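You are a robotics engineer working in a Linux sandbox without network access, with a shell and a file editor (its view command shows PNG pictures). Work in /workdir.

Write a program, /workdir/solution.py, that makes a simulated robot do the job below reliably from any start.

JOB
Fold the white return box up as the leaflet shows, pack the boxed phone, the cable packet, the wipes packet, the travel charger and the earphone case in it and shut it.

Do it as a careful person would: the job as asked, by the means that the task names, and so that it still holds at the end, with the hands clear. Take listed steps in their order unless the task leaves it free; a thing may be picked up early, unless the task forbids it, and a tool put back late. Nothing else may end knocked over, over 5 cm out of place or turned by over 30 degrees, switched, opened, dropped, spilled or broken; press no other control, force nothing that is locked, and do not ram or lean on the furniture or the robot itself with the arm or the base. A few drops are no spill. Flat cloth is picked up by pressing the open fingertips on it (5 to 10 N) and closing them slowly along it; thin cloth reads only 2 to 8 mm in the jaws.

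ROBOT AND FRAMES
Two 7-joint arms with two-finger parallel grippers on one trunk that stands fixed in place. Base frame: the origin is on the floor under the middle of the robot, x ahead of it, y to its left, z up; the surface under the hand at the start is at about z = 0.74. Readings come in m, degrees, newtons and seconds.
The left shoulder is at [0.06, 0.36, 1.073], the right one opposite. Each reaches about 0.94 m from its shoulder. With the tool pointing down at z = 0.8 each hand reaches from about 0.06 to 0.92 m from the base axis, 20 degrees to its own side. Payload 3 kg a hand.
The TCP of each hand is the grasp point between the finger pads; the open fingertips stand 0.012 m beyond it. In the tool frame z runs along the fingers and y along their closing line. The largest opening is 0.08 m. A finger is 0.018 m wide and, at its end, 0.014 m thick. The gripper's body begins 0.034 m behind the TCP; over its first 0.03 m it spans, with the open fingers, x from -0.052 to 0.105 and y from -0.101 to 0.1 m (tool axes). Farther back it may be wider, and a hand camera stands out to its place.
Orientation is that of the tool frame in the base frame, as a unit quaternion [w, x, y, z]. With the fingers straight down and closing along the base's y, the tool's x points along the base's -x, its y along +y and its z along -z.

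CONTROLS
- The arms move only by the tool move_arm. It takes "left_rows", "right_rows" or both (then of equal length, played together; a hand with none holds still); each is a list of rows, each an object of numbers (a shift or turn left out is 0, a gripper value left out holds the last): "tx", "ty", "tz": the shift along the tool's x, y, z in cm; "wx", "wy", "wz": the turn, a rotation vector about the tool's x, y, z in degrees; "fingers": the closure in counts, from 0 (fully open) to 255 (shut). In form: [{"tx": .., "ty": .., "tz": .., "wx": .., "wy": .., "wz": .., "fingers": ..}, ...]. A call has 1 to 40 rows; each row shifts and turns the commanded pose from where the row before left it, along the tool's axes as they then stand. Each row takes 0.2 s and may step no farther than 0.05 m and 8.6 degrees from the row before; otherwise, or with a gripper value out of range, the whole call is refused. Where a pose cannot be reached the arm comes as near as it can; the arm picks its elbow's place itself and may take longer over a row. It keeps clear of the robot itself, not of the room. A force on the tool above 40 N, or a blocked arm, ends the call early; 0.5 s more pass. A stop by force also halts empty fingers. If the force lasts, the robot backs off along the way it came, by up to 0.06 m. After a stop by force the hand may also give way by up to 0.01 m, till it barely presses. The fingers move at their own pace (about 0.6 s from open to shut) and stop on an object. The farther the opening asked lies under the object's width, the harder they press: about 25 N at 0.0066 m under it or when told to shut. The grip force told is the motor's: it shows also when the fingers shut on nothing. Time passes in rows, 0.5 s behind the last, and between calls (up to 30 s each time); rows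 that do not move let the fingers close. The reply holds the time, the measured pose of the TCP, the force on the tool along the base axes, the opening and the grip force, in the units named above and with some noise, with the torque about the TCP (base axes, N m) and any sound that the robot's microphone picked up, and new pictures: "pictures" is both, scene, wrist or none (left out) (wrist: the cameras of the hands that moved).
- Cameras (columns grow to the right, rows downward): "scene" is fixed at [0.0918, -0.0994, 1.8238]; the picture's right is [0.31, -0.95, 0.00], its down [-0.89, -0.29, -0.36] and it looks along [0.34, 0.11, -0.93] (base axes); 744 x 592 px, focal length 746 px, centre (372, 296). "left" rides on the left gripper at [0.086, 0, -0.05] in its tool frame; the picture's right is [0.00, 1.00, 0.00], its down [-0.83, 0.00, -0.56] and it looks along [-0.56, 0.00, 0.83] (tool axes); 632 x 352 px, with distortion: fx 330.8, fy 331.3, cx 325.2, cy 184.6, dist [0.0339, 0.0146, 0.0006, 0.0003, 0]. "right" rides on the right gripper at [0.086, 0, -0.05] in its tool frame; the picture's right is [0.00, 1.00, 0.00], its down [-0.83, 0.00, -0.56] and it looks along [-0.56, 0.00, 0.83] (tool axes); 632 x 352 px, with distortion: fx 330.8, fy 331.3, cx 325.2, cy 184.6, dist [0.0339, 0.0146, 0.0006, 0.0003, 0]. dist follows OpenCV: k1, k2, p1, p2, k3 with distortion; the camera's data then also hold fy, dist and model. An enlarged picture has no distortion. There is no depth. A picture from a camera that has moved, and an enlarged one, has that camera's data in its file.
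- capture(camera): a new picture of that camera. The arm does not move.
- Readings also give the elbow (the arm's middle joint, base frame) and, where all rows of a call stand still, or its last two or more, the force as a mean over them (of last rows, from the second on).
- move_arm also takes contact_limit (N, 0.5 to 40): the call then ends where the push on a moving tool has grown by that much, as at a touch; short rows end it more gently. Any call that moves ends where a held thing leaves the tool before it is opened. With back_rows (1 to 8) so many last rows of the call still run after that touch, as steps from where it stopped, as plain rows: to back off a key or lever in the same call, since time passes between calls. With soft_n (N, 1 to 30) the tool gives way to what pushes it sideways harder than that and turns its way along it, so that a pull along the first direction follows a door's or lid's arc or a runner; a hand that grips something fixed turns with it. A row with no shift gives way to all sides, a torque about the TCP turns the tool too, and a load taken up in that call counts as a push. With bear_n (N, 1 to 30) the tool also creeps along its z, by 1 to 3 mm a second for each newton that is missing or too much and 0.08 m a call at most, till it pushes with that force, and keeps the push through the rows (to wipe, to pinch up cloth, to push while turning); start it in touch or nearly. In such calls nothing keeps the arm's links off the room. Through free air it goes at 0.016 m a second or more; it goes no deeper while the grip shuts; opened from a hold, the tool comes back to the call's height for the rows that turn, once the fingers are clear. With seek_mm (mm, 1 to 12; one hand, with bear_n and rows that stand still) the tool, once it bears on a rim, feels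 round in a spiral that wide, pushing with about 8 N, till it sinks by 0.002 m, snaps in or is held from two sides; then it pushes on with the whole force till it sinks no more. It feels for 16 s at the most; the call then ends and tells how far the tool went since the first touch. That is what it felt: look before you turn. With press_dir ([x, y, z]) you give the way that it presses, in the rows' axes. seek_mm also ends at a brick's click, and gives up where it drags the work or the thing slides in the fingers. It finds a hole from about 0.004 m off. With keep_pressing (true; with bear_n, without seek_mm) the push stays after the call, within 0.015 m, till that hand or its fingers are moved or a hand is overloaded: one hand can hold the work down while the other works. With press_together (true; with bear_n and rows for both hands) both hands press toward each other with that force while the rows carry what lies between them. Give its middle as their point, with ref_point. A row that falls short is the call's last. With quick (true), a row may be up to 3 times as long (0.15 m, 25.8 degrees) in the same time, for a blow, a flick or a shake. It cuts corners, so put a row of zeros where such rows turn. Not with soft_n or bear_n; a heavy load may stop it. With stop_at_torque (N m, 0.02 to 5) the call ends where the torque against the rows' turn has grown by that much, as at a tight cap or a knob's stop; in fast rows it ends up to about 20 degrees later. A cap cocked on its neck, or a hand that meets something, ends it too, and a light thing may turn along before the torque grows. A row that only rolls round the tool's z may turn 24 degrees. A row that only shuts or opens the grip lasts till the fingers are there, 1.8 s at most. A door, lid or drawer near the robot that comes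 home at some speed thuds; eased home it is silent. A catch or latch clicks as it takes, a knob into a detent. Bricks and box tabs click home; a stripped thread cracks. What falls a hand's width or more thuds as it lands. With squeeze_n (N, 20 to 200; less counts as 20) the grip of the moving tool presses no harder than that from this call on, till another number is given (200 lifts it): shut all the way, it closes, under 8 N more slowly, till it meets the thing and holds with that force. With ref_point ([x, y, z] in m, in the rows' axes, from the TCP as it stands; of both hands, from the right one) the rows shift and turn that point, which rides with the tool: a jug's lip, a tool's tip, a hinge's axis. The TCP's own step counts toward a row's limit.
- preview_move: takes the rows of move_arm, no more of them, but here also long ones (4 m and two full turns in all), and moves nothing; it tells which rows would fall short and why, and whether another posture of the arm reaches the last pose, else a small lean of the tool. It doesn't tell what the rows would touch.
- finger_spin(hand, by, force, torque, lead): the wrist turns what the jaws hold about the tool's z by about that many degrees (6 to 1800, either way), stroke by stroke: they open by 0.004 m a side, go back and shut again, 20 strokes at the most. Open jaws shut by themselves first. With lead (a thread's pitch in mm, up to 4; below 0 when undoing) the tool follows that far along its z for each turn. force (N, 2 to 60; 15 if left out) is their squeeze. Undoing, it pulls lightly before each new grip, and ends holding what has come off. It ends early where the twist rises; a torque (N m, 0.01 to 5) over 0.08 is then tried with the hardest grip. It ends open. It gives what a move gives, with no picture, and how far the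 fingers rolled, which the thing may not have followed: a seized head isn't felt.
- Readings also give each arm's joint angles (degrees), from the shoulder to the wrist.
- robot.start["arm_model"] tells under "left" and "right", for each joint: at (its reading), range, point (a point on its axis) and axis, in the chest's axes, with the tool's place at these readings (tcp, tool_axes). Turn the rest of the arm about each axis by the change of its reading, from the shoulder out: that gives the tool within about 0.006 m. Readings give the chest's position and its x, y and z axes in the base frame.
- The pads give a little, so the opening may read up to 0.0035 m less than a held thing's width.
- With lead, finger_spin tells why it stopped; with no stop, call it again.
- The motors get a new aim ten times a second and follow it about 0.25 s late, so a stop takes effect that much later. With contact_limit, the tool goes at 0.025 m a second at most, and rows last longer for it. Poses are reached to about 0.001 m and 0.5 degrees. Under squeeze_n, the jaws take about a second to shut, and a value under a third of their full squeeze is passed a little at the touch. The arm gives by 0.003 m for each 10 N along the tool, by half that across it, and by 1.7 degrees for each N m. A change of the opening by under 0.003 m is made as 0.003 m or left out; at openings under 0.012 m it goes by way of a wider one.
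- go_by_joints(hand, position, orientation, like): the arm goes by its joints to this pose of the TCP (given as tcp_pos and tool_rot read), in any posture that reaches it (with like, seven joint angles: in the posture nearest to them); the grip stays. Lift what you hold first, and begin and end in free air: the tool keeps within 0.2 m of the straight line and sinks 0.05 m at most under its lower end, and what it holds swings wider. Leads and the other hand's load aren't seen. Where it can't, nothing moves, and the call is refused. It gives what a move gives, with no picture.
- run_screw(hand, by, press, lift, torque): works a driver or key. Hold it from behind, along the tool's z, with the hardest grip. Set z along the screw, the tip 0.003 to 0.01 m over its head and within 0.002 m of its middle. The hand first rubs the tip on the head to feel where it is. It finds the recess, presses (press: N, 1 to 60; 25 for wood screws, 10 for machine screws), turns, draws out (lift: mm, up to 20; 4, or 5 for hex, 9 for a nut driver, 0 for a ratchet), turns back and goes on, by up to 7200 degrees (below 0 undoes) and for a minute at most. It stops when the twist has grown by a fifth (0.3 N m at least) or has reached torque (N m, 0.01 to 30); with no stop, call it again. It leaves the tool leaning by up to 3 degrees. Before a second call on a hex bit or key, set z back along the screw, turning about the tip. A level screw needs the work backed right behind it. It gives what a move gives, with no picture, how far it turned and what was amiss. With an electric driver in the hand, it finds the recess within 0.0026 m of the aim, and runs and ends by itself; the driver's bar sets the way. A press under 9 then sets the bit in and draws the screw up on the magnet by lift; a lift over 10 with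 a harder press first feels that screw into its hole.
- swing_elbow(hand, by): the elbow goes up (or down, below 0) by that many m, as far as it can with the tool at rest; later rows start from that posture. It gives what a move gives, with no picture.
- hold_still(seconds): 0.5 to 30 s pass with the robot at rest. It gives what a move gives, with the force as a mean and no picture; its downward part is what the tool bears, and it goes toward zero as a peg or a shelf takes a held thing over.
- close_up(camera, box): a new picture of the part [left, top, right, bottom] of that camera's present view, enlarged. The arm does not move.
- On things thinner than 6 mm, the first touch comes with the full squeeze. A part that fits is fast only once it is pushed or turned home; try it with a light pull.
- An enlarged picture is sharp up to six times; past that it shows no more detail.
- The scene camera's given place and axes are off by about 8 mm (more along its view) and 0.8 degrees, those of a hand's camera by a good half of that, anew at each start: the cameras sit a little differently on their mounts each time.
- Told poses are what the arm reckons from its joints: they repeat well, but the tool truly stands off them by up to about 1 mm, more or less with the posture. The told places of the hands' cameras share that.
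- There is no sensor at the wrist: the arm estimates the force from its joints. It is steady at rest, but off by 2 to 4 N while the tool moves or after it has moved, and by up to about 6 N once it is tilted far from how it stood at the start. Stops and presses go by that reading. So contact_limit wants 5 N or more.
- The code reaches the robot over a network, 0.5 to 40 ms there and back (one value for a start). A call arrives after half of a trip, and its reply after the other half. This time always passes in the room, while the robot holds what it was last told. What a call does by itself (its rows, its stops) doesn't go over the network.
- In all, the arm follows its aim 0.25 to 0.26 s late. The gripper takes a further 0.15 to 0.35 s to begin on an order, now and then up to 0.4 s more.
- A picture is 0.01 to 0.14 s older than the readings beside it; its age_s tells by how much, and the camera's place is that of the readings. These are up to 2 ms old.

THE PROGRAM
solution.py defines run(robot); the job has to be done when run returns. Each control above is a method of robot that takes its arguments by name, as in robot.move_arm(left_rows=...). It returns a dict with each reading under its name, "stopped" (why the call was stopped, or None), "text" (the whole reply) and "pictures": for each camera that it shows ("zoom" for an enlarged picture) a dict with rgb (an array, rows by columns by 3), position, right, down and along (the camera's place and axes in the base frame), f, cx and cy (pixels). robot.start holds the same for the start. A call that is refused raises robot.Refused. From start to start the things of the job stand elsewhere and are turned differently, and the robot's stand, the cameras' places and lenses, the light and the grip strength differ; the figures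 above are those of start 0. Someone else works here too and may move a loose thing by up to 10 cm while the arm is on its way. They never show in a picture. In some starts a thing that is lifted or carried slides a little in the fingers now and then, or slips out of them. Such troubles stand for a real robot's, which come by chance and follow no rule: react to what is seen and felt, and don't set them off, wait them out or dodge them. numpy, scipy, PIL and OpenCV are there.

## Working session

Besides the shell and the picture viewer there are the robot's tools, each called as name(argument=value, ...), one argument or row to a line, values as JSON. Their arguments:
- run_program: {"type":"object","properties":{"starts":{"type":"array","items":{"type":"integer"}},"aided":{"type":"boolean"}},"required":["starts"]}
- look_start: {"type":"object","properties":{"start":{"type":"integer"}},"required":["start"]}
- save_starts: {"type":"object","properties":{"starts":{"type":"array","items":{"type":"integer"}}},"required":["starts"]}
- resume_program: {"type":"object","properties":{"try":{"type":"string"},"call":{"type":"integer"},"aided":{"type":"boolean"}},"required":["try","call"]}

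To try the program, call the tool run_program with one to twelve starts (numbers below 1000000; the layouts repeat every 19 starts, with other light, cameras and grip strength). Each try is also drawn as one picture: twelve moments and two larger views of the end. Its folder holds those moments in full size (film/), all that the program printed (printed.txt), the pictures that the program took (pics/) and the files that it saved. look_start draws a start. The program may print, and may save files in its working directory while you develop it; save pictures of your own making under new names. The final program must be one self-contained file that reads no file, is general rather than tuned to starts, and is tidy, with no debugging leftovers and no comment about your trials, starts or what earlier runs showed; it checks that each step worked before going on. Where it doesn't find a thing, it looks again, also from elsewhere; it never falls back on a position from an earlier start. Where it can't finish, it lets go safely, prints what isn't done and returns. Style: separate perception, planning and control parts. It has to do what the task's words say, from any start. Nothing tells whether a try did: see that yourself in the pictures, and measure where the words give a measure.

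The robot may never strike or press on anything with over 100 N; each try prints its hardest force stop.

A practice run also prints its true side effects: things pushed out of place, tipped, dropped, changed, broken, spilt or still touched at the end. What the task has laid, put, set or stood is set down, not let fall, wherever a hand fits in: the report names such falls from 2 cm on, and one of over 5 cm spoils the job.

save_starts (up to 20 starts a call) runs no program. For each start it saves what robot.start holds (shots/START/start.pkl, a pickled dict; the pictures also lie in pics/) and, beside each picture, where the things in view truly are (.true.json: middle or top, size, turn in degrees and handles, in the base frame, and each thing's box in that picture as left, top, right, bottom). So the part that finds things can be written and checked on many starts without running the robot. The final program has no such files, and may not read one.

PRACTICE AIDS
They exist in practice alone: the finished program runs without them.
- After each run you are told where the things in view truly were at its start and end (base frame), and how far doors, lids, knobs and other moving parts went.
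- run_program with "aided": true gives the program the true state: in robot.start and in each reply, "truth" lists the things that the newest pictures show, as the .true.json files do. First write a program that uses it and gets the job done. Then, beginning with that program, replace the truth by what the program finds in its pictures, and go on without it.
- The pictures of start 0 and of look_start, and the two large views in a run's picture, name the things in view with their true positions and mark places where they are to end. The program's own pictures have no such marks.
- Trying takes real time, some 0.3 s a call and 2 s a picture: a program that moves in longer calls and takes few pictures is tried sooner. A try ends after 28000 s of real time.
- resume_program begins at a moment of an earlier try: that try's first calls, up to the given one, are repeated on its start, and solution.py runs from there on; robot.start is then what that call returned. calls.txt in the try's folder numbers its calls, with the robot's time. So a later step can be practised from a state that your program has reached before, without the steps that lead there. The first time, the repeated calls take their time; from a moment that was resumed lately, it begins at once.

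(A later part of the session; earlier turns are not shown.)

```bash
cd /workdir/dev; cat src/8_job*
```

```text
# ======================================================================================
# Control: moving the things and the blank, and the job as a whole
# ======================================================================================

Transfer = namedtuple('Transfer', 'grip target floor')
HOVER = 0.085


class Job(Folder):

    # ---- finding everything ----

    def learn_room(self, views):
        for view in views:
            view.correct(self.eyes.mounts[view.camera])
        self.overview, self.room = views, find_room(views)
        self.planner, self.eyes.table_edge = Planner(self.room), self.room.near

    def survey(self):
        self.arms.move({hand: [self.arms.aims[hand].at_height(1.2).opened(OPEN)] for hand in HANDS})
        views = []
        for number in (1, 0, 2, 3):
            self.arms.move({hand: [outlook(hand, number)] for hand in HANDS})
            views += [self.eyes.view(hand) for hand in HANDS]
            if number != 1:
                self.eyes.learn_colours(views)
                self.box = self.eyes.find_blank(views[-4:])
                if self.box:
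                    return self.learn_room(views)
        raise Failed('the flat box is not in sight')

    def calibrate(self):
        """Look at the flat blank from several sides, to learn how the cameras sit on the hands."""
        views = []
        for hand, y, own in ((self.front_hand, -0.1, -Y), (self.lid_hand, 0.2, Y)):
            for shift, z, camera in ((0.1 * self.near, 0.16, self.near), (0.05 * own, 0.12, own), (0 * own, 0.2, own),
                                     (0.08 * self.near, 0.2, -self.near)):
                pose = Pose(vec(0, y, z) + shift, tool(camera), OPEN).to_base(self.box.frame)
                if self.planner.room_for(hand, [pose], self.arms.posture(OTHER[hand])) >= EASY:
                    self.travel(hand, [pose])
                    views.append(self.eyes.view(hand))
            self.retire(hand)
            views.append(self.eyes.view(hand))
        box = self.eyes.calibrate(views, self.box)
        if not box:
            self.survey()
            raise Failed('the pictures of the flat box do not agree')
        self.box = box
        self.learn_room(self.overview + views)

    def search(self, names):
        """Look for these things all over the table and in the box."""
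        found = {name: [] for name in names}
        for number in range(len(OUTLOOKS)):
            for hand in HANDS:
                self.retire(hand, number)
            for view in [self.eyes.view(hand) for hand in HANDS]:
                for name in names:
                    seen = sight_thing(view, name, self.room.bears, fallen=name in self.fallen)
                    found[name] += [seen] if seen and seen.whole > 0.55 else []
            if all(any(s.whole > 0.9 for s in sightings) for sightings in found.values()):
                break
        for name, sightings in found.items():
            if not sightings:
                raise Failed('the %s is not in sight' % name)
            self.note(name, min(sightings, key=lambda s: s.misfit + 0.01 * (1 - s.whole)))

    # ---- moving a thing ----

    def has_room(self, hand, poses, least=EASY):
        return self.planner.room_for(hand, poses) >= least

    def grasp(self, name, grip):
        """The pose that takes a thing where it lies."""
        frame, level = self.things[name], self.level(name)
        pose, middle = grip.at(frame, level), frame.origin + UP * (level + THINGS[name].size[2] / 2)
        return Pose(middle + grip.tilt @ (pose.position - middle), grip.tilt @ pose.axes, pose.opening)

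    def carry_way(self, name, transfer, least):
        """The poses that carry a thing to above its target with the `least` margin for the arm, or None."""
        grip, obstacles = transfer.grip, self.obstacles(name) + UP * 0.02 * (name in self.fallen)
        start, end = self.grasp(name, grip), grip.at(transfer.target, transfer.floor)
        if self.has_room(grip.hand, [start], least) and self.has_room(grip.hand, [end], least):
            for path in carry_ways(self.room, self.box, grip, THINGS[name], start, end, obstacles):
                if self.has_room(grip.hand, [start.shifted(UP * HOVER), start, *path, end], least):
                    return path
        return None

    def free_grips(self, name, spans, offset=0.0, attitudes=ATTITUDES[:1]):
        """The grips that leave the fingers room round the thing, those of the nearer hand first."""
        frame, obstacles, spares, tilts = self.things[name], self.obstacles(name), [0.024], [np.eye(3)]
        if name in self.fallen:
            spares += [0.014, 0.007]
            if 8 < np.linalg.norm(self.fallen[name][1]) < 40:
                tilts.insert(0, from_rotvec(self.fallen[name][1]))
        hands = sorted(HANDS, key=lambda hand: -SIDE[hand] * frame.y)[:1 if abs(frame.y) > 0.3 else 2]
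        for hand, spare, tilt in itertools.product(hands, spares, tilts):
            for grip in grips(name, frame, hand, spans, offset, attitudes, spare):
                pose = self.grasp(name, grip._replace(tilt=tilt))
                if min(pose.shifted(UP * z).gap(obstacles) for z in (0, 0.03, 0.06)) > 0.5 * MM:
                    yield grip._replace(tilt=tilt)

    def into_box(self, name):
        """Transfers that put a thing in its slot."""
        slot = SLOTS[name]
        x, y, yaw = slot_frame(name, self.box.frame)
        return [Transfer(grip, Frame(x, y, yaw + 180 * (k < 0)), BOARD)
                for k in (1, -1) for grip in self.free_grips(name, [slot.span], k * slot.offset)]

    def onto_table(self, name, zones):
        """Transfers that put a thing on a free place outside these zones."""
        def handy(place):
            hand = 'left' if place.y > 0 else 'right'
            return any(self.has_room(hand, [grip.at(place)]) for grip in grips(name, place, hand, [SLOTS[name].span]))

        frame = self.things[name]
        zones = zones + [THINGS[other].footprint(place) for other, place in self.things.items() if other != name]
        places = list(itertools.islice(filter(handy, parking_places(self.room, name, frame, zones)), 8))
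        offsets = (0, 0.15, -0.15, 0.28, -0.28) if name in self.fallen else (0,)
        choices = (grip for offset in offsets for grip in self.free_grips(name, (1, 0), offset, ATTITUDES)
                   if self.has_room(grip.hand, [self.grasp(name, grip)], TIGHT / 2))
        choices = itertools.islice(choices, 40)
        return [Transfer(grip, place, 0.0) for grip in choices for place in places]

    def move_thing(self, name, transfers):
        """Go for a thing and, unless it has been moved, make the first workable transfer; tell whether there is one."""
        def crosses(transfer):
            return min(SIDE[transfer.grip.hand] * place.y for place in (self.things[name], transfer.target)) < -0.13

        options = ((transfer, self.carry_way(name, transfer, least)) for crossing in (False, True)
                   for least in (EASY, TIGHT / 2) for transfer in transfers if crosses(transfer) == crossing)
        transfer, path = next((option for option in options if option[1]), (None, None))
        if not transfer:
            return False
        grip, source = transfer.grip, self.things[name]
        start = self.grasp(name, grip)
        self.retire(OTHER[grip.hand])
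        self.travel(grip.hand, [start.shifted(UP * HOVER), start, *path, grip.at(transfer.target, transfer.floor)])
        self.arms.move({grip.hand: [start.shifted(UP * HOVER)]})
        self.sight(grip.hand, name)
        if (np.linalg.norm(self.things[name].origin - source.origin) < 0.015
                and abs(wrap(self.things[name].yaw - source.yaw)) < 10):
            self.take(name, grip)
            self.put(name, transfer, path)
        return True

    def sight(self, hand, name):
        """Find a thing anew from where the hand is, or else from afar."""
        frame, level, view = self.things[name], self.level(name), self.eyes.view(hand)
        view.hide_box(self.box, frame.origin + UP * (level + 0.05))
        seen, there = self.sight_nearby(view, name), lies_at(view, name, frame, level)
        if seen and (not there or seen.misfit < 1.3 * MM and np.linalg.norm(seen.frame.origin - frame.origin) < 0.02
                     and (seen.whole > 0.85 or level <= BOARD)):
            self.note(name, seen)
        elif not there:
            self.search([name])

    def take(self, name, grip):
        hand, pose = grip.hand, self.grasp(name, grip)
        self.arms.move({hand: [pose.shifted(UP * 0.045), pose.shifted(UP * 0.022)]})
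        self.arms.move({hand: [pose]}, contact_limit=8)
        self.arms.move({hand: [STILL.opened(0)]}, squeeze_n=35)
        self.arms.wait(0.5)
        if not self.holds(grip):
            raise Failed('the fingers did not close on the %s' % name)

    def holds(self, grip):
        return grip.width - 6 * MM < self.arms.pose(grip.hand).opening < grip.widest + 3 * MM

    def put(self, name, transfer, path):
        """Carry the held thing along a path and set it down; if that fails, set it back where it was."""
        grip, hand = transfer.grip, transfer.grip.hand
        start, source, target = self.arms.aims[hand], self.things[name], transfer.target
        try:
            self.arms.move({hand: [start.at_height(path[0].position[2]), *path[1:]]})
            if transfer.floor:
                self.look(OTHER[hand], hand)
                x, y, yaw = slot_frame(name, self.box.frame)
                target = Frame(x, y, target.yaw + wrap(yaw - target.yaw, 180))
            self.set_down(name, grip, target)
        except Failed:
            if self.holds(grip):
                self.arms.move({hand: carry_path([self.arms.aims[hand], start], grip, THINGS[name], self.obstacles(name))})
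                self.set_down(name, grip, source)
            else:
                self.find_fallen(hand, name)
            raise
        self.arms.move({hand: [self.arms.aims[hand].shifted(UP * HOVER), STILL.opened(OPEN)]})
        self.sight(hand, name)

    def set_down(self, name, grip, place):
        hand, end = grip.hand, grip.at(place, self.floor_under(place)).opened(None)
        self.arms.move({hand: [end.at_height(self.arms.aims[hand].position[2])]})
        self.arms.attempt({hand: [end.shifted(-UP * MM)]}, contact_limit=8)
        if not self.holds(grip) or self.arms.pose(hand).position[2] > end.position[2] + 0.03:
            raise Failed('the %s did not come down' % name)
        self.arms.move({hand: [STILL.opened(grip.widest + 6 * MM), STILL]})
        self.things[name] = place
        self.fallen.pop(name, None)

    def find_fallen(self, hand, name):
        """Look from above for a thing that has just slipped from the hand."""
        pose = self.arms.pose(hand)
        self.things[name] = Frame(*pose.position[:2], self.things[name].yaw)
        self.fallen[name] = self.floor_under(self.things[name]), np.zeros(3)
        self.arms.move({hand: [pose.at_height(max(pose.position[2], TABLE_Z + 0.14)).opened(OPEN), STILL, STILL]})
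        self.sight(hand, name)

    def park(self, name, zones):
        """Put a thing aside, outside these zones; or first its neighbour, if that leaves the fingers no room."""
        def gap(other):
            return polygon_gap(THINGS[name].footprint(self.things[name]), THINGS[other].footprint(self.things[other]))

        neighbours = [other for other in self.things if other != name and other not in self.packed and gap(other) < 0.04]
        if not any(self.move_thing(one, self.onto_table(one, zones)) for one in [name, *sorted(neighbours, key=gap)]):
            raise Failed('there is no way to move the %s' % name)

    def pack(self, name):
        def action():
            self.planner = Planner(self.room, self.box.points(family('lid'))[::4])
            if not self.move_thing(name, self.into_box(name)):
                self.park(name, [self.box.frame.to_base(BLANK)])

        def inside():
            x, y, _ = self.box.frame.from_base(THINGS[name].footprint(self.things[name])).T
            return np.abs(x).max() < 0.0935 and y.min() > -0.0685 and y.max() < 0.078 and self.level(name) < 0.028

        self.release()
        try:
            self.insist('packing the %s' % name, action, lambda: inside() and name not in self.fallen, 8)
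        except Failed:
            if not inside():
                raise
            print('The %s stays where it has fallen, in the box.' % name)
        self.packed.append(name)
        self.planner = Planner(self.room)

    # ---- moving the blank ----

    def make_room(self):
        """Put aside the things that lie where the blank has to go or the fingers have to work."""
        def in_the_way():
            frames = frames_between(self.box.frame, work_frame(self.room, self.box.frame), 6)
            zones = [frame.to_base(BLANK) for frame in (*frames, wings_frame(self.room, self.box.frame))]
            for name, frame in self.things.items():
                gaps = [polygon_gap(THINGS[name].footprint(frame), zone) for zone in zones]
                if min(gaps[-2:]) < 0.035 or min(gaps) < 0.012:
                    return name, zones
            return None

        self.insist('making room', lambda: self.park(*in_the_way()), lambda: not in_the_way(), 12)

    def cage_choice(self, frames):
        """The corners and the ways for the cameras that leave the arms most room all along these frames."""
        hands, best = (self.front_hand, self.lid_hand), (TIGHT, None)
        pushing = 1 if frames[0].from_base(frames[-1].to_base(0.281 * Y))[0] > 0 else -1
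        for k, *cameras in itertools.product((pushing, -pushing), (-Y, self.near), (Y, self.near)):
            margin = min(self.planner.room_for(hand, cage_way(pose, frames))
                         for hand, pose in zip(hands, cage(k, cameras, 6 * MM)))
            best = max(best, (margin, (k, cameras)), key=lambda choice: choice[0])
            if margin >= -3 * MM:
                break
        if not best[1]:
            raise Failed('the hands have no room to move the box')
        return best[1]

    def shift_blank(self):
        """Slide the flat blank to the work place between two fingers that stand in opposite corners."""
        self.make_room()
        hands, target = (self.front_hand, self.lid_hand), work_frame(self.room, self.box.frame)
        frames = frames_between(self.box.frame, target, 4)
        k, cameras = self.cage_choice(frames)
        for hand in hands:
            self.retire(hand)
        for hand, pose in zip(hands, cage(k, cameras, 6 * MM)):
            self.travel(hand, cage_way(pose, frames))
        self.box = locate_box([self.eyes.view(hand) for hand in hands], self.box) or self.box
        if np.linalg.norm(self.box.frame.origin - frames[0].origin) > 0.015:
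            raise Failed('the box has been moved')

        def slide(gap, height, frames, step):
            self.arms.move({hand: [pose.shifted(UP * height).to_base(frame) for frame in frames]
                            for hand, pose in zip(hands, cage(k, cameras, gap))}, step)

        for gap, height, step in ((6, 50, 15), (6, 5, 15), (6, 0, 1.5), (0, 0, 2)):
            slide(gap * MM, height * MM, [self.box.frame], step * MM)
        reach = np.abs(target.to_base(BLANK) - self.box.frame.to_base(BLANK)).max()
        slide(0, 0, frames_between(self.box.frame, target, 3 + int(reach / 0.008)), 0.01)
        self.box = self.box.moved(target)
        slide(4 * MM, 0, [target], 0.01)
        slide(4 * MM, 0.05, [target], 0.04)
        self.inspect()

    def place_blank(self):
        def done():
            target = work_frame(self.room, self.box.frame)
            return np.abs(target.to_base(BLANK) - self.box.frame.to_base(BLANK)).max() < 0.015

        self.insist('moving the flat box', self.shift_blank, done)
        self.make_room()

    # ---- the job ----

    def steps(self):
        return [('find the box', self.survey),
                ('set up the cameras', lambda: self.insist('setting up the cameras', self.calibrate)),
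                ('find the things', lambda: self.search(THINGS)),
                ('lay the flat box between the hands', self.place_blank),
                ('fold the sides up', self.fold_sides),
                ('fold the front ears in', lambda: self.fold_ears(-1, ON_LID)),
                ('raise the front wall', self.raise_front_wall),
                ('roll the front wall over and lock it', self.lock_front_wall),
                ('fold the back ears in', lambda: self.fold_ears(1, ON_WALL)),
                ('raise the back wall and the lid', self.raise_lid),
                ("fold the lid's wings and flap", self.fold_lid_rims),
                *(('pack the ' + name, partial(self.pack, name)) for name in THINGS),
                ('shut the box', self.shut)]

    def withdraw(self):
        if self.planner:
            self.let_go()
            for hand in HANDS:
                self.retire(hand)


def run(robot):
    job = Job(robot)
    steps = job.steps()
    try:
        while steps:
            steps[0][1]()
            steps.pop(0)
        print('The box is folded, packed and shut.')
    except Exception as failure:
        print('Stopped: %s. Not done: %s.' % (failure, '; '.join(name for name, _ in steps)))
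    try:
        job.withdraw()
    except Failed as failure:
        print('The hands could not be taken away: %s.' % failure)
```

```bash
cd /workdir/dev; cat harness.py; cat build.py; cat lg.sh mv.sh; ls /workdir/; ls /workdir/tries 2>/dev/null | tail -15
```

```text
# ================= development harness (not part of the final program) =================
import pickle, traceback, time, base64, zlib
_L = open('log.txt', 'w'); _C = open('moves.txt', 'w'); _S = {'n': 0, 'truth': {}, 'job': None, 't': 0, 'step': 0}
_LOOKS, _CHECKS = [], []
_HOLDS = {k: v for k, v in globals().items() if isinstance(v, Hold)}
def _log(*a): _L.write('%d t%.0f ' % (_S['n'], _S['t']) + ' '.join(map(str, a)) + '\n'); _L.flush()
def _where(): return '>'.join(f.name for f in traceback.extract_stack() if f.name in _NAMES and f.name not in ('go', 'run', 'move', 'attempt', 'call', 'insist', 'fold_until'))
_NAMES = {n for c in (Arms, Worker, Folder, Job, Eyes) for n in vars(c)} - {'__init__'}
_PN = {('side', 1): 'right side', ('side', -1): 'left side', 'front': 'front wall', 'top': 'wall top', 'inner': 'inner wall', 'back': 'back wall', 'lid': 'lid', 'flap': 'lid flap', ('wing', 1): 'right lid wing', ('wing', -1): 'left lid wing'}
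for _k, _a in ((1, 'right'), (-1, 'left')):
    for _e, _b in ((1, 'back'), (-1, 'front')): _PN['ear', _k, _e] = _a + ' ' + _b + ' ear'
def _short(n): return n if isinstance(n, str) else n[0] + ''.join('+' if k > 0 else '-' for k in n[1:])
def _true_fold(n):
    t = _S['truth'].get('white return box ' + _PN[n]); return t.get('now') if t else None
def _f(v, k=1, d=0): return '[' + ' '.join('%.*f' % (d, x * k) for x in v) + ']'
class _Proxy:
    def __init__(s, robot): s.robot, s.start, s.Refused = robot, robot.start, robot.Refused; s.take(robot.start)
    def take(s, r):
        _S['t'] = r.get('t', _S['t'])
        for t in r.get('truth') or []: _S['truth'][t['name']] = dict(t, n=_S['n'])
    def __getattr__(s, name):
        def f(**k):
            _S['n'] += 1
            try: r = getattr(s.robot, name)(**k)
            except s.Refused as e: _log('REFUSED', name, _where(), e); raise
            s.take(r); j = _S['job']; out = []
            if name != 'capture':
                for h in HANDS:
                    if k.get(h + '_rows') or k.get('hand') == h or name == 'hold_still':
                        p, F = np.array(r[h + '_tcp_pos']), np.array(r[h + '_ft_force'])
                        if j.box: p, F = j.box.frame.from_base(p), F @ j.box.frame.axes
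                        out.append('%s %s F%s w%.1f q%s' % (h[0], _f(p, 1000, 1), _f(F), r[h + '_gripper_width'] * 1000, _f(r[h + '_joint angles'])))
                    elif j.held and h == j.holder(j.held):
                        out.append('H%s T%s' % (_f(np.array(r[h + '_ft_force']) @ j.box.frame.axes), _f(np.array(r[h + '_ft_torque']) @ j.box.frame.axes, 1, 1)))
            heard = [l for l in r['text'].split('\n') if 'heard' in l or 'reach' in l or 'meet' in l]
            _C.write('%d t%.1f %s %s %s %s %s\n' % (_S['n'], _S['t'], name, _where(), ' | '.join(out), r['stopped'] or '', ' '.join(heard)[:200])); _C.flush()
            if r['stopped'] and 'contact_limit' not in k or heard: _log('!', _where(), r['stopped'] or '', ' '.join(heard)[:200])
            return r
        return f
def _state(j):
    return dict(n=_S['n'], step=_S['step'], mounts=j.eyes.mounts.copy(), table=j.eyes.table.copy(), room=j.room and (*j.room[:3], tuple(j.room.leaflet)),
                box=j.box and (tuple(j.box.frame), dict(j.box.folds)), held=[k for k, v in _HOLDS.items() if v is j.held], things={k: tuple(v) for k, v in j.things.items()},
                packed=list(j.packed), fallen=dict(j.fallen), aims={h: tuple(v) for h, v in j.arms.aims.items()}, expected=dict(j.expected), clicks=j.arms.clicks, truth=dict(_S['truth']))
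def _restore(j, s):
    _S.update(n=s['n'], step=s['step'], truth={**s['truth'], **_S['truth']}); j.eyes.mounts.update(s['mounts']); j.eyes.table = s['table']
    if s['room']: j.room = Room(*s['room'][:3], Frame(*s['room'][3])); j.planner = Planner(j.room); j.eyes.table_edge = j.room.near
    if s['box']: j.box = Box(Frame(*s['box'][0]), s['box'][1])
    j.held = _HOLDS[s['held'][0]] if s['held'] else None; j.things = {k: Frame(*v) for k, v in s['things'].items()}; j.packed = s['packed']; j.fallen = s.get('fallen', {})
    j.arms.aims = {h: Pose(*v) for h, v in s['aims'].items()}; j.expected = s.get('expected', {}); j.arms.clicks = s['clicks']
def _check(label):
    _CHECKS.append(dict(_state(_S['job']), label=label)); pickle.dump(_CHECKS, open('checks.pkl', 'wb'))
def _wrap(owner, name):
    def deco(fn):
        real = owner[name] if isinstance(owner, dict) else getattr(owner, name)
        new = lambda *a, **k: fn(real, *a, **k)
        owner.__setitem__(name, new) if isinstance(owner, dict) else setattr(owner, name, new)
    return deco
@_wrap(Eyes, 'view')
def _(real, s, hand):
    v = real(s, hand); v.n = _S['n']; return v
def _views(vs): return [(v.n, v.camera, _S['job'].eyes.mounts[v.camera].copy(), _S['job'].eyes.table.get(v.camera), zlib.compress(v.usable.tobytes())) for v in vs]
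def _dump(rec): _LOOKS.append(dict(rec, n=_S['n'], truth=dict(_S['truth']))); pickle.dump(_LOOKS, open('looks.pkl', 'wb'))
def _box_error(b):
    t = _S['truth'].get('white return box')
    a, c = b.placements()['floor']
    return '' if not t else 'err%s %.1f' % (_f(((c + a @ vec(0, 0, .0015) - t['centre']) @ b.frame.axes)[:2], 1000, 1), wrap(b.frame.yaw - t['yaw']))
@_wrap(globals(), 'locate_box')
def _(real, views, box, ranges=(), *a, **k):
    t0 = time.process_time(); b = real(views, box, ranges, *a, **k)
    _dump(dict(kind='box', views=_views(views), box=(tuple(box.frame), box.folds), ranges=ranges, args=(a, k), found=b and (tuple(b.frame), b.folds)))
    if not b: _log('look', _where(), 'NOT FOUND'); return b
    parts = []
    for n, v in b.folds.items():
        t = _true_fold(n) if n in _PN else None
        if n in ranges or (t is not None and abs(t - v) > 4 and _S['truth']['white return box ' + _PN[n]]['n'] > _S['n'] - 2 and not (n == 'back' and b.fold('tip'))): parts.append('%s%s %.0f/%s' % ('*' * (n in ranges), _short(n), v, '?' if t is None else '%.0f' % t))
    moved = np.linalg.norm(b.frame.origin - box.frame.origin) * 1000
    if parts or moved > 2 or 'hold' not in _where(): _log('look', _where().split('>')[-2:][0] if 'hold' not in _where() else 'hold', 'moved %.0f' % moved, _box_error(b), ' '.join(parts), 'cpu %.0f' % (time.process_time() - t0))
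    return b
@_wrap(globals(), 'sight_thing')
def _(real, view, name, allowed, height=0.0, fallen=False):
    s = real(view, name, allowed, height, fallen); t = _S['truth'].get(name); w = _where()
    if 'notice' not in w: _dump(dict(kind='thing', views=_views([view]), name=name, height=height, found=s and (tuple(s.frame), *s[1:])))
    if t:
        e = s and ((s.frame.origin - t['centre'])[:2], wrap(s.frame.yaw - t['yaw'], 180))
        if '>sight>' in w or (s and s.whole > .9 and np.abs(e[0]).max() > .006):
            _log('sight', w.replace('>sight_nearby', '').split('>')[-2], name, s and 'err%s %.1f wh %.2f lv %.0f mf %.1f%s' % (_f(e[0], 1000, 1), e[1], s.whole, s.level * 1000, s.misfit * 1000, ' tilt %.0f/%s' % (np.linalg.norm(s.tilt), t['tilt']) if s.tilt.any() or t['tilt'] else ''), 'true in box', _f(_S['job'].box.frame.from_base(np.array(t['centre'])), 1000, 1), '%.1f' % wrap(t['yaw'] - _S['job'].box.frame.yaw, 180))
    return s
@_wrap(Worker, 'insist')
def _(real, s, what, action, *a, **k):
    def act():
        _check(what); action()
    return real(s, what, act, *a, **k)
@_wrap(Job, 'put')
def _(real, s, name, tr, *a, **k):
    _log('put', name, tr.grip.hand, _f(s.things[name], 1, 2), '->', _f(tr.target, 1, 2), 'lean %.0f' % np.degrees(np.arccos(-tr.grip.pose.axes[2, 2]))); return real(s, name, tr, *a, **k)
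class _Stop(BaseException): pass
_print = print
def print(*a):
    _print(*a); _log('PRINT', *a)
    if a[0].startswith('Trouble'):
        _S['troubles'] = _S.get('troubles', 0) + 1
        if _S['troubles'] > CONFIG['troubles']: raise _Stop()
@_wrap(Job, 'steps')
def _(real, j):
    _S['job'] = j; out = []
    if CONFIG['state']: _restore(j, pickle.loads(zlib.decompress(base64.b64decode(CONFIG['state']))))
    for i, (name, step) in enumerate(real(j)):
        def go(i=i, name=name, step=step):
            _S['step'] = i; _check('STEP ' + name); _log('==', name)
            try: step()
            except Failed: raise
            except Exception: _log(traceback.format_exc()); raise
            if i == 0: _log('room', _f(j.room[:3], 1, 3), _f(j.room.leaflet, 1, 3), 'box', _f(j.box.frame, 1, 3))
            if i == 1: _log('calibrated', _f(j.room[:3], 1, 3), _box_error(j.box), 'work', _f(work_frame(j.room, j.box.frame), 1, 3))
            if name.startswith(CONFIG['until']): _S['step'] = i + 1; _check('END'); raise _Stop()
        if i >= _S['step']: out.append((name, go))
    return out
_run = run
def run(robot):
    try: _run(_Proxy(robot))
    except _Stop: pass
    except Exception: _log(traceback.format_exc())
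    _log('end cpu %.0f' % time.process_time(), ' '.join('%s %.0f' % (_short(n), _true_fold(n)) for n in _PN if _true_fold(n) is not None))
#!/usr/bin/env python3
"""build.py final | [until=NAME] [troubles=N] [resume=RUNDIR:CALL]   (build.py list RUNDIR shows checkpoints)"""
import sys,glob,pickle,zlib,base64
src=''.join(open(f).read() for f in sorted(glob.glob('/workdir/dev/src/*.py')))
a=sys.argv[1:]
def checks(r): return pickle.load(open(glob.glob(f'/workdir/runs/{r}*/checks.pkl')[0] if '_start' not in r else f'/workdir/runs/{r}/checks.pkl','rb'))
if a and a[0]=='list':
    print('; '.join('%d %s'%(c['n'],c['label']) for c in checks(a[1]))); sys.exit()
if a!=['final']:
    o=dict(x.split('=',1) for x in a); state=None
    if 'resume' in o:
        r,n=o['resume'].split(':'); c=[c for c in checks(r) if c['n']==int(n)][-1]; print('resume',r,n,c['label'])
        state=base64.b64encode(zlib.compress(pickle.dumps(c))).decode()
    src+=open('/workdir/dev/harness.py').read()+'CONFIG = %r\n'%dict(until=o.get('until','~'),troubles=int(o.get('troubles',2)),state=state)
    if 'extra' in o: src+=open(o['extra']).read()
open('/workdir/solution.py','w').write(src); compile(src,'solution.py','exec'); print('built',len(src.splitlines()),'lines')
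#!/bin/bash
# lg.sh RUN [grep-pattern]
cd /workdir/runs; sed 's/stopped in row/row/; s/(the readings.*//; s/; the commanded.*//; s/the force on the tool passed its limit at//; s/ cpu [0-3]$//' $1/log.txt | grep -v "sight notice" | grep -E "${2:-.}" | cut -c1-${3:-170}
#!/bin/bash
# mv.sh RUN FROM TO [q]
cd /workdir/runs; awk -v a=$2 -v b=$3 '$1>=a && $1<=b' $1/moves.txt | grep -v capture | sed -E 's/ (move_arm|hold_still|go_by_joints) ([a-z_<>]*>)?/ /; s/stopped in row/row/; s/\(the readings.*//; s/; the commanded.*//; s/the force on the tool passed its limit at//; s/ +$//' | if [ -z "$4" ]; then sed 's/ q\[[^]]*\]//g'; else cat; fi
__pycache__
dev
pics
runs
shots
solution.py
start0
```

```bash
cd /workdir/dev; ./mv.sh 070_start19 160 185 q; ./lg.sh 070_start19 "REFUSED|Trouble|==" 400; python3 build.py list 070_start19; grep -h "REFUSED" /workdir/runs/0[5-7]*/log.txt | cut -c1-250 | sort | uniq -c | head -20
```

```text
161 t251.5 swing l [119.9 20.3 109.6] F[-1 -1 0] w80.0 q[22 6 32 152 -9 23 -29] | H[3 0 21] T[-0.0 -0.2 0.0]
162 t252.6 bend l [119.7 19.7 20.7] F[-1 0 1] w80.0 q[33 23 15 148 -33 11 -11] | H[3 1 21] T[-0.0 -0.1 0.0]
163 t256.4 bend l [27.2 20.8 37.6] F[15 -3 24] w80.2 q[20 26 22 138 -24 21 -28] | H[1 1 21] T[-0.0 -0.2 0.0]
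164 t262.9 wait l [23.6 20.7 32.8] F[5 -1 10] w80.0 q[21 27 20 138 -26 19 -26] | r [-0.1 158.8 16.4] F[2 1 21] w80.0 q[-1 28 31 151 15 -2 -80]
165 t264.7 bend l [94.3 19.7 84.9] F[-1 -0 -1] w80.0 q[20 13 29 149 -18 20 -25] | H[2 2 21] T[0.0 -0.2 0.0]
166 t265.6 rise l [93.4 19.7 109.3] F[-0 -0 -2] w80.0 q[17 8 33 150 -11 24 -30] | H[2 1 22] T[-0.0 -0.2 0.0]
167 t267.3 swing l [0.1 -129.8 159.9] F[-1 -1 0] w80.0 q[-4 -6 34 154 6 31 -67] | H[3 1 22] T[0.0 -0.1 0.0]
169 t269.2 swing l [0.5 -130.3 160.0] F[-1 -1 0] w19.9 q[-4 -6 34 154 6 31 -66] | H[2 1 21] T[0.0 -0.1 0.0]
170 t270.9 swing l [36.4 -140.3 168.1] F[-2 0 -2] w19.9 q[29 -11 2 160 -18 34 -43] | H[2 1 21] T[-0.0 -0.1 0.1]
171 t272.6 swing l [82.4 -138.8 154.4] F[-1 1 0] w19.9 q[62 -17 -28 165 -41 36 -19] | H[2 1 21] T[0.0 -0.2 0.0]
173 t273.8 let_go l [82.7 -138.9 154.6] F[-1 1 -0] w31.9 q[62 -17 -28 165 -41 36 -19]
174 t274.5 let_go r [0.1 158.6 16.4] F[2 1 21] w80.0 q[-1 28 31 151 15 -2 -80]
175 t275.8 rise r [0.1 158.7 109.1] F[-0 1 0] w80.0 q[-16 9 49 154 28 13 -84]
176 t277.1 swing r [0.2 200.6 159.6] F[-2 0 -0] w80.0 q[-4 -6 34 154 6 30 -66]
177 t278.7 swing l [82.3 -138.7 154.4] F[-0 -0 -1] w80.0 q[62 -17 -28 165 -41 36 -19]
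178 t280.6 swing l [36.8 -139.5 166.8] F[1 -2 -0] w80.0 q[29 -11 3 160 -18 34 -43]
179 t282.2 swing l [-0.0 -129.6 159.4] F[1 0 -0] w80.0 q[-3 -6 33 154 6 31 -66]
182 t284.4 swing r [-0.1 159.0 109.1] F[-1 1 2] w80.0 q[-7 8 41 154 32 14 -87]
184 t285.7 press r [0.2 158.9 59.9] F[-0 -1 2] w80.0 q[-3 19 35 153 26 5 -85]
185 t287.7 press r [-0.2 159.5 21.8] F[-0 -1 1] w80.0 q[-0 27 31 151 23 -1 -86]
0 t0 == find the box
7 t5 == set up the cameras
38 t46 == find the things
44 t51 == lay the flat box between the hands
108 t170 == fold the sides up
168 t267 == fold the front ears in
172 t273 REFUSED go_by_joints fold_ears>approach>travel>swing it found no way there; nothing moved
172 t273 PRINT Trouble folding the ear: go_by_joints was refused: it found no way there; nothing moved.
193 t295 REFUSED go_by_joints fold_ears>approach>travel>swing it found no way there; nothing moved
193 t295 PRINT Trouble folding the ear: go_by_joints was refused: it found no way there; nothing moved.
214 t318 REFUSED go_by_joints fold_ears>approach>travel>swing it found no way there; nothing moved
214 t318 PRINT Trouble folding the ear: go_by_joints was refused: it found no way there; nothing moved.
235 t341 REFUSED go_by_joints fold_ears>approach>travel>swing it found no way there; nothing moved
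235 t341 PRINT Trouble folding the ear: go_by_joints was refused: it found no way there; nothing moved.
256 t364 REFUSED go_by_joints fold_ears>approach>travel>swing it found no way there; nothing moved
256 t364 PRINT Trouble folding the ear: go_by_joints was refused: it found no way there; nothing moved.
0 STEP find the box; 7 STEP set up the cameras; 7 setting up the cameras; 38 STEP find the things; 44 STEP lay the flat box between the hands; 44 moving the flat box; 44 making room; 63 making room; 108 STEP fold the sides up; 108 folding the side; 130 folding the side; 139 folding the side; 160 folding the side; 168 STEP fold the front ears in; 168 folding the ear; 175 folding the ear; 196 folding the ear; 217 folding the ear; 238 folding the ear
      1 172 t273 REFUSED go_by_joints fold_ears>approach>travel>swing it found no way there; nothing moved
      1 193 t295 REFUSED go_by_joints fold_ears>approach>travel>swing it found no way there; nothing moved
      1 214 t318 REFUSED go_by_joints fold_ears>approach>travel>swing it found no way there; nothing moved
      1 235 t341 REFUSED go_by_joints fold_ears>approach>travel>swing it found no way there; nothing moved
      1 256 t364 REFUSED go_by_joints fold_ears>approach>travel>swing it found no way there; nothing moved
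```

```bash
cd /workdir/runs/070_start19; sed -n 165,176p calls.txt | cut -c1-600; ls /workdir/dev; cat /workdir/dev/S.py
```

```text
165 264.7 s move_arm
166 265.6 s move_arm
167 267.3 s go_by_joints
168 267.3 s capture
169 269.2 s move_arm
170 270.9 s go_by_joints
171 272.6 s go_by_joints
172 273.8 s move_arm
173 274.5 s move_arm
174 275.8 s move_arm
175 277.1 s go_by_joints
176 278.7 s move_arm
S.py
all.sh
build.py
dry.py
ed.py
ex.py
fake.py
harness.py
kin.py
last.sh
lg.sh
lib.py
lifts.py
lock.py
lock2.py
mk.sh
mv.sh
pv.py
sh.py
src
steps.py
steps_v1.py
t_cal.py
t_ear.py
t_ear2.py
t_far.py
t_grip.py
t_look.py
t_off.py
t_rim.py
t_scan.py
t_scan2.py
t_show.py
t_thing.py
t_things.py
t_twist.py
t_zoom.py
util.py
x_drop.py
x_lift.py
x_re.py
x_stand.py
import glob,sys,json,os
sys.path.insert(0,'/workdir/dev')
import util
exec(compile(''.join(open(f).read() for f in sorted(glob.glob('/workdir/dev/src/*.py'))),'SRC','exec'))
np.set_printoptions(precision=3,suppress=True,linewidth=200)
def draw(view,box,reach=3*MM,scale=1):
    im=cv2.resize(view.rgb.astype(np.uint8),None,fx=scale,fy=scale,interpolation=cv2.INTER_CUBIC)
    u=cv2.resize(view.usable,None,fx=scale,fy=scale,interpolation=cv2.INTER_NEAREST); im[u==0]//=2
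    t=trace_rim(view,box,reach); pl=box.placements(); A,S=(np.array(a)[t.panel] for a in zip(*pl.values()))
    for p,o in zip(view.project(np.einsum('nij,nj->ni',A,t.flat)+S),t.offset):
        cv2.circle(im,tuple(np.rint((p+.5)*scale-.5).astype(int)),1,(255,0,0) if np.isnan(o) else (0,200,0) if abs(o)<1.2*MM else (0,0,255),-1)
    return im
```

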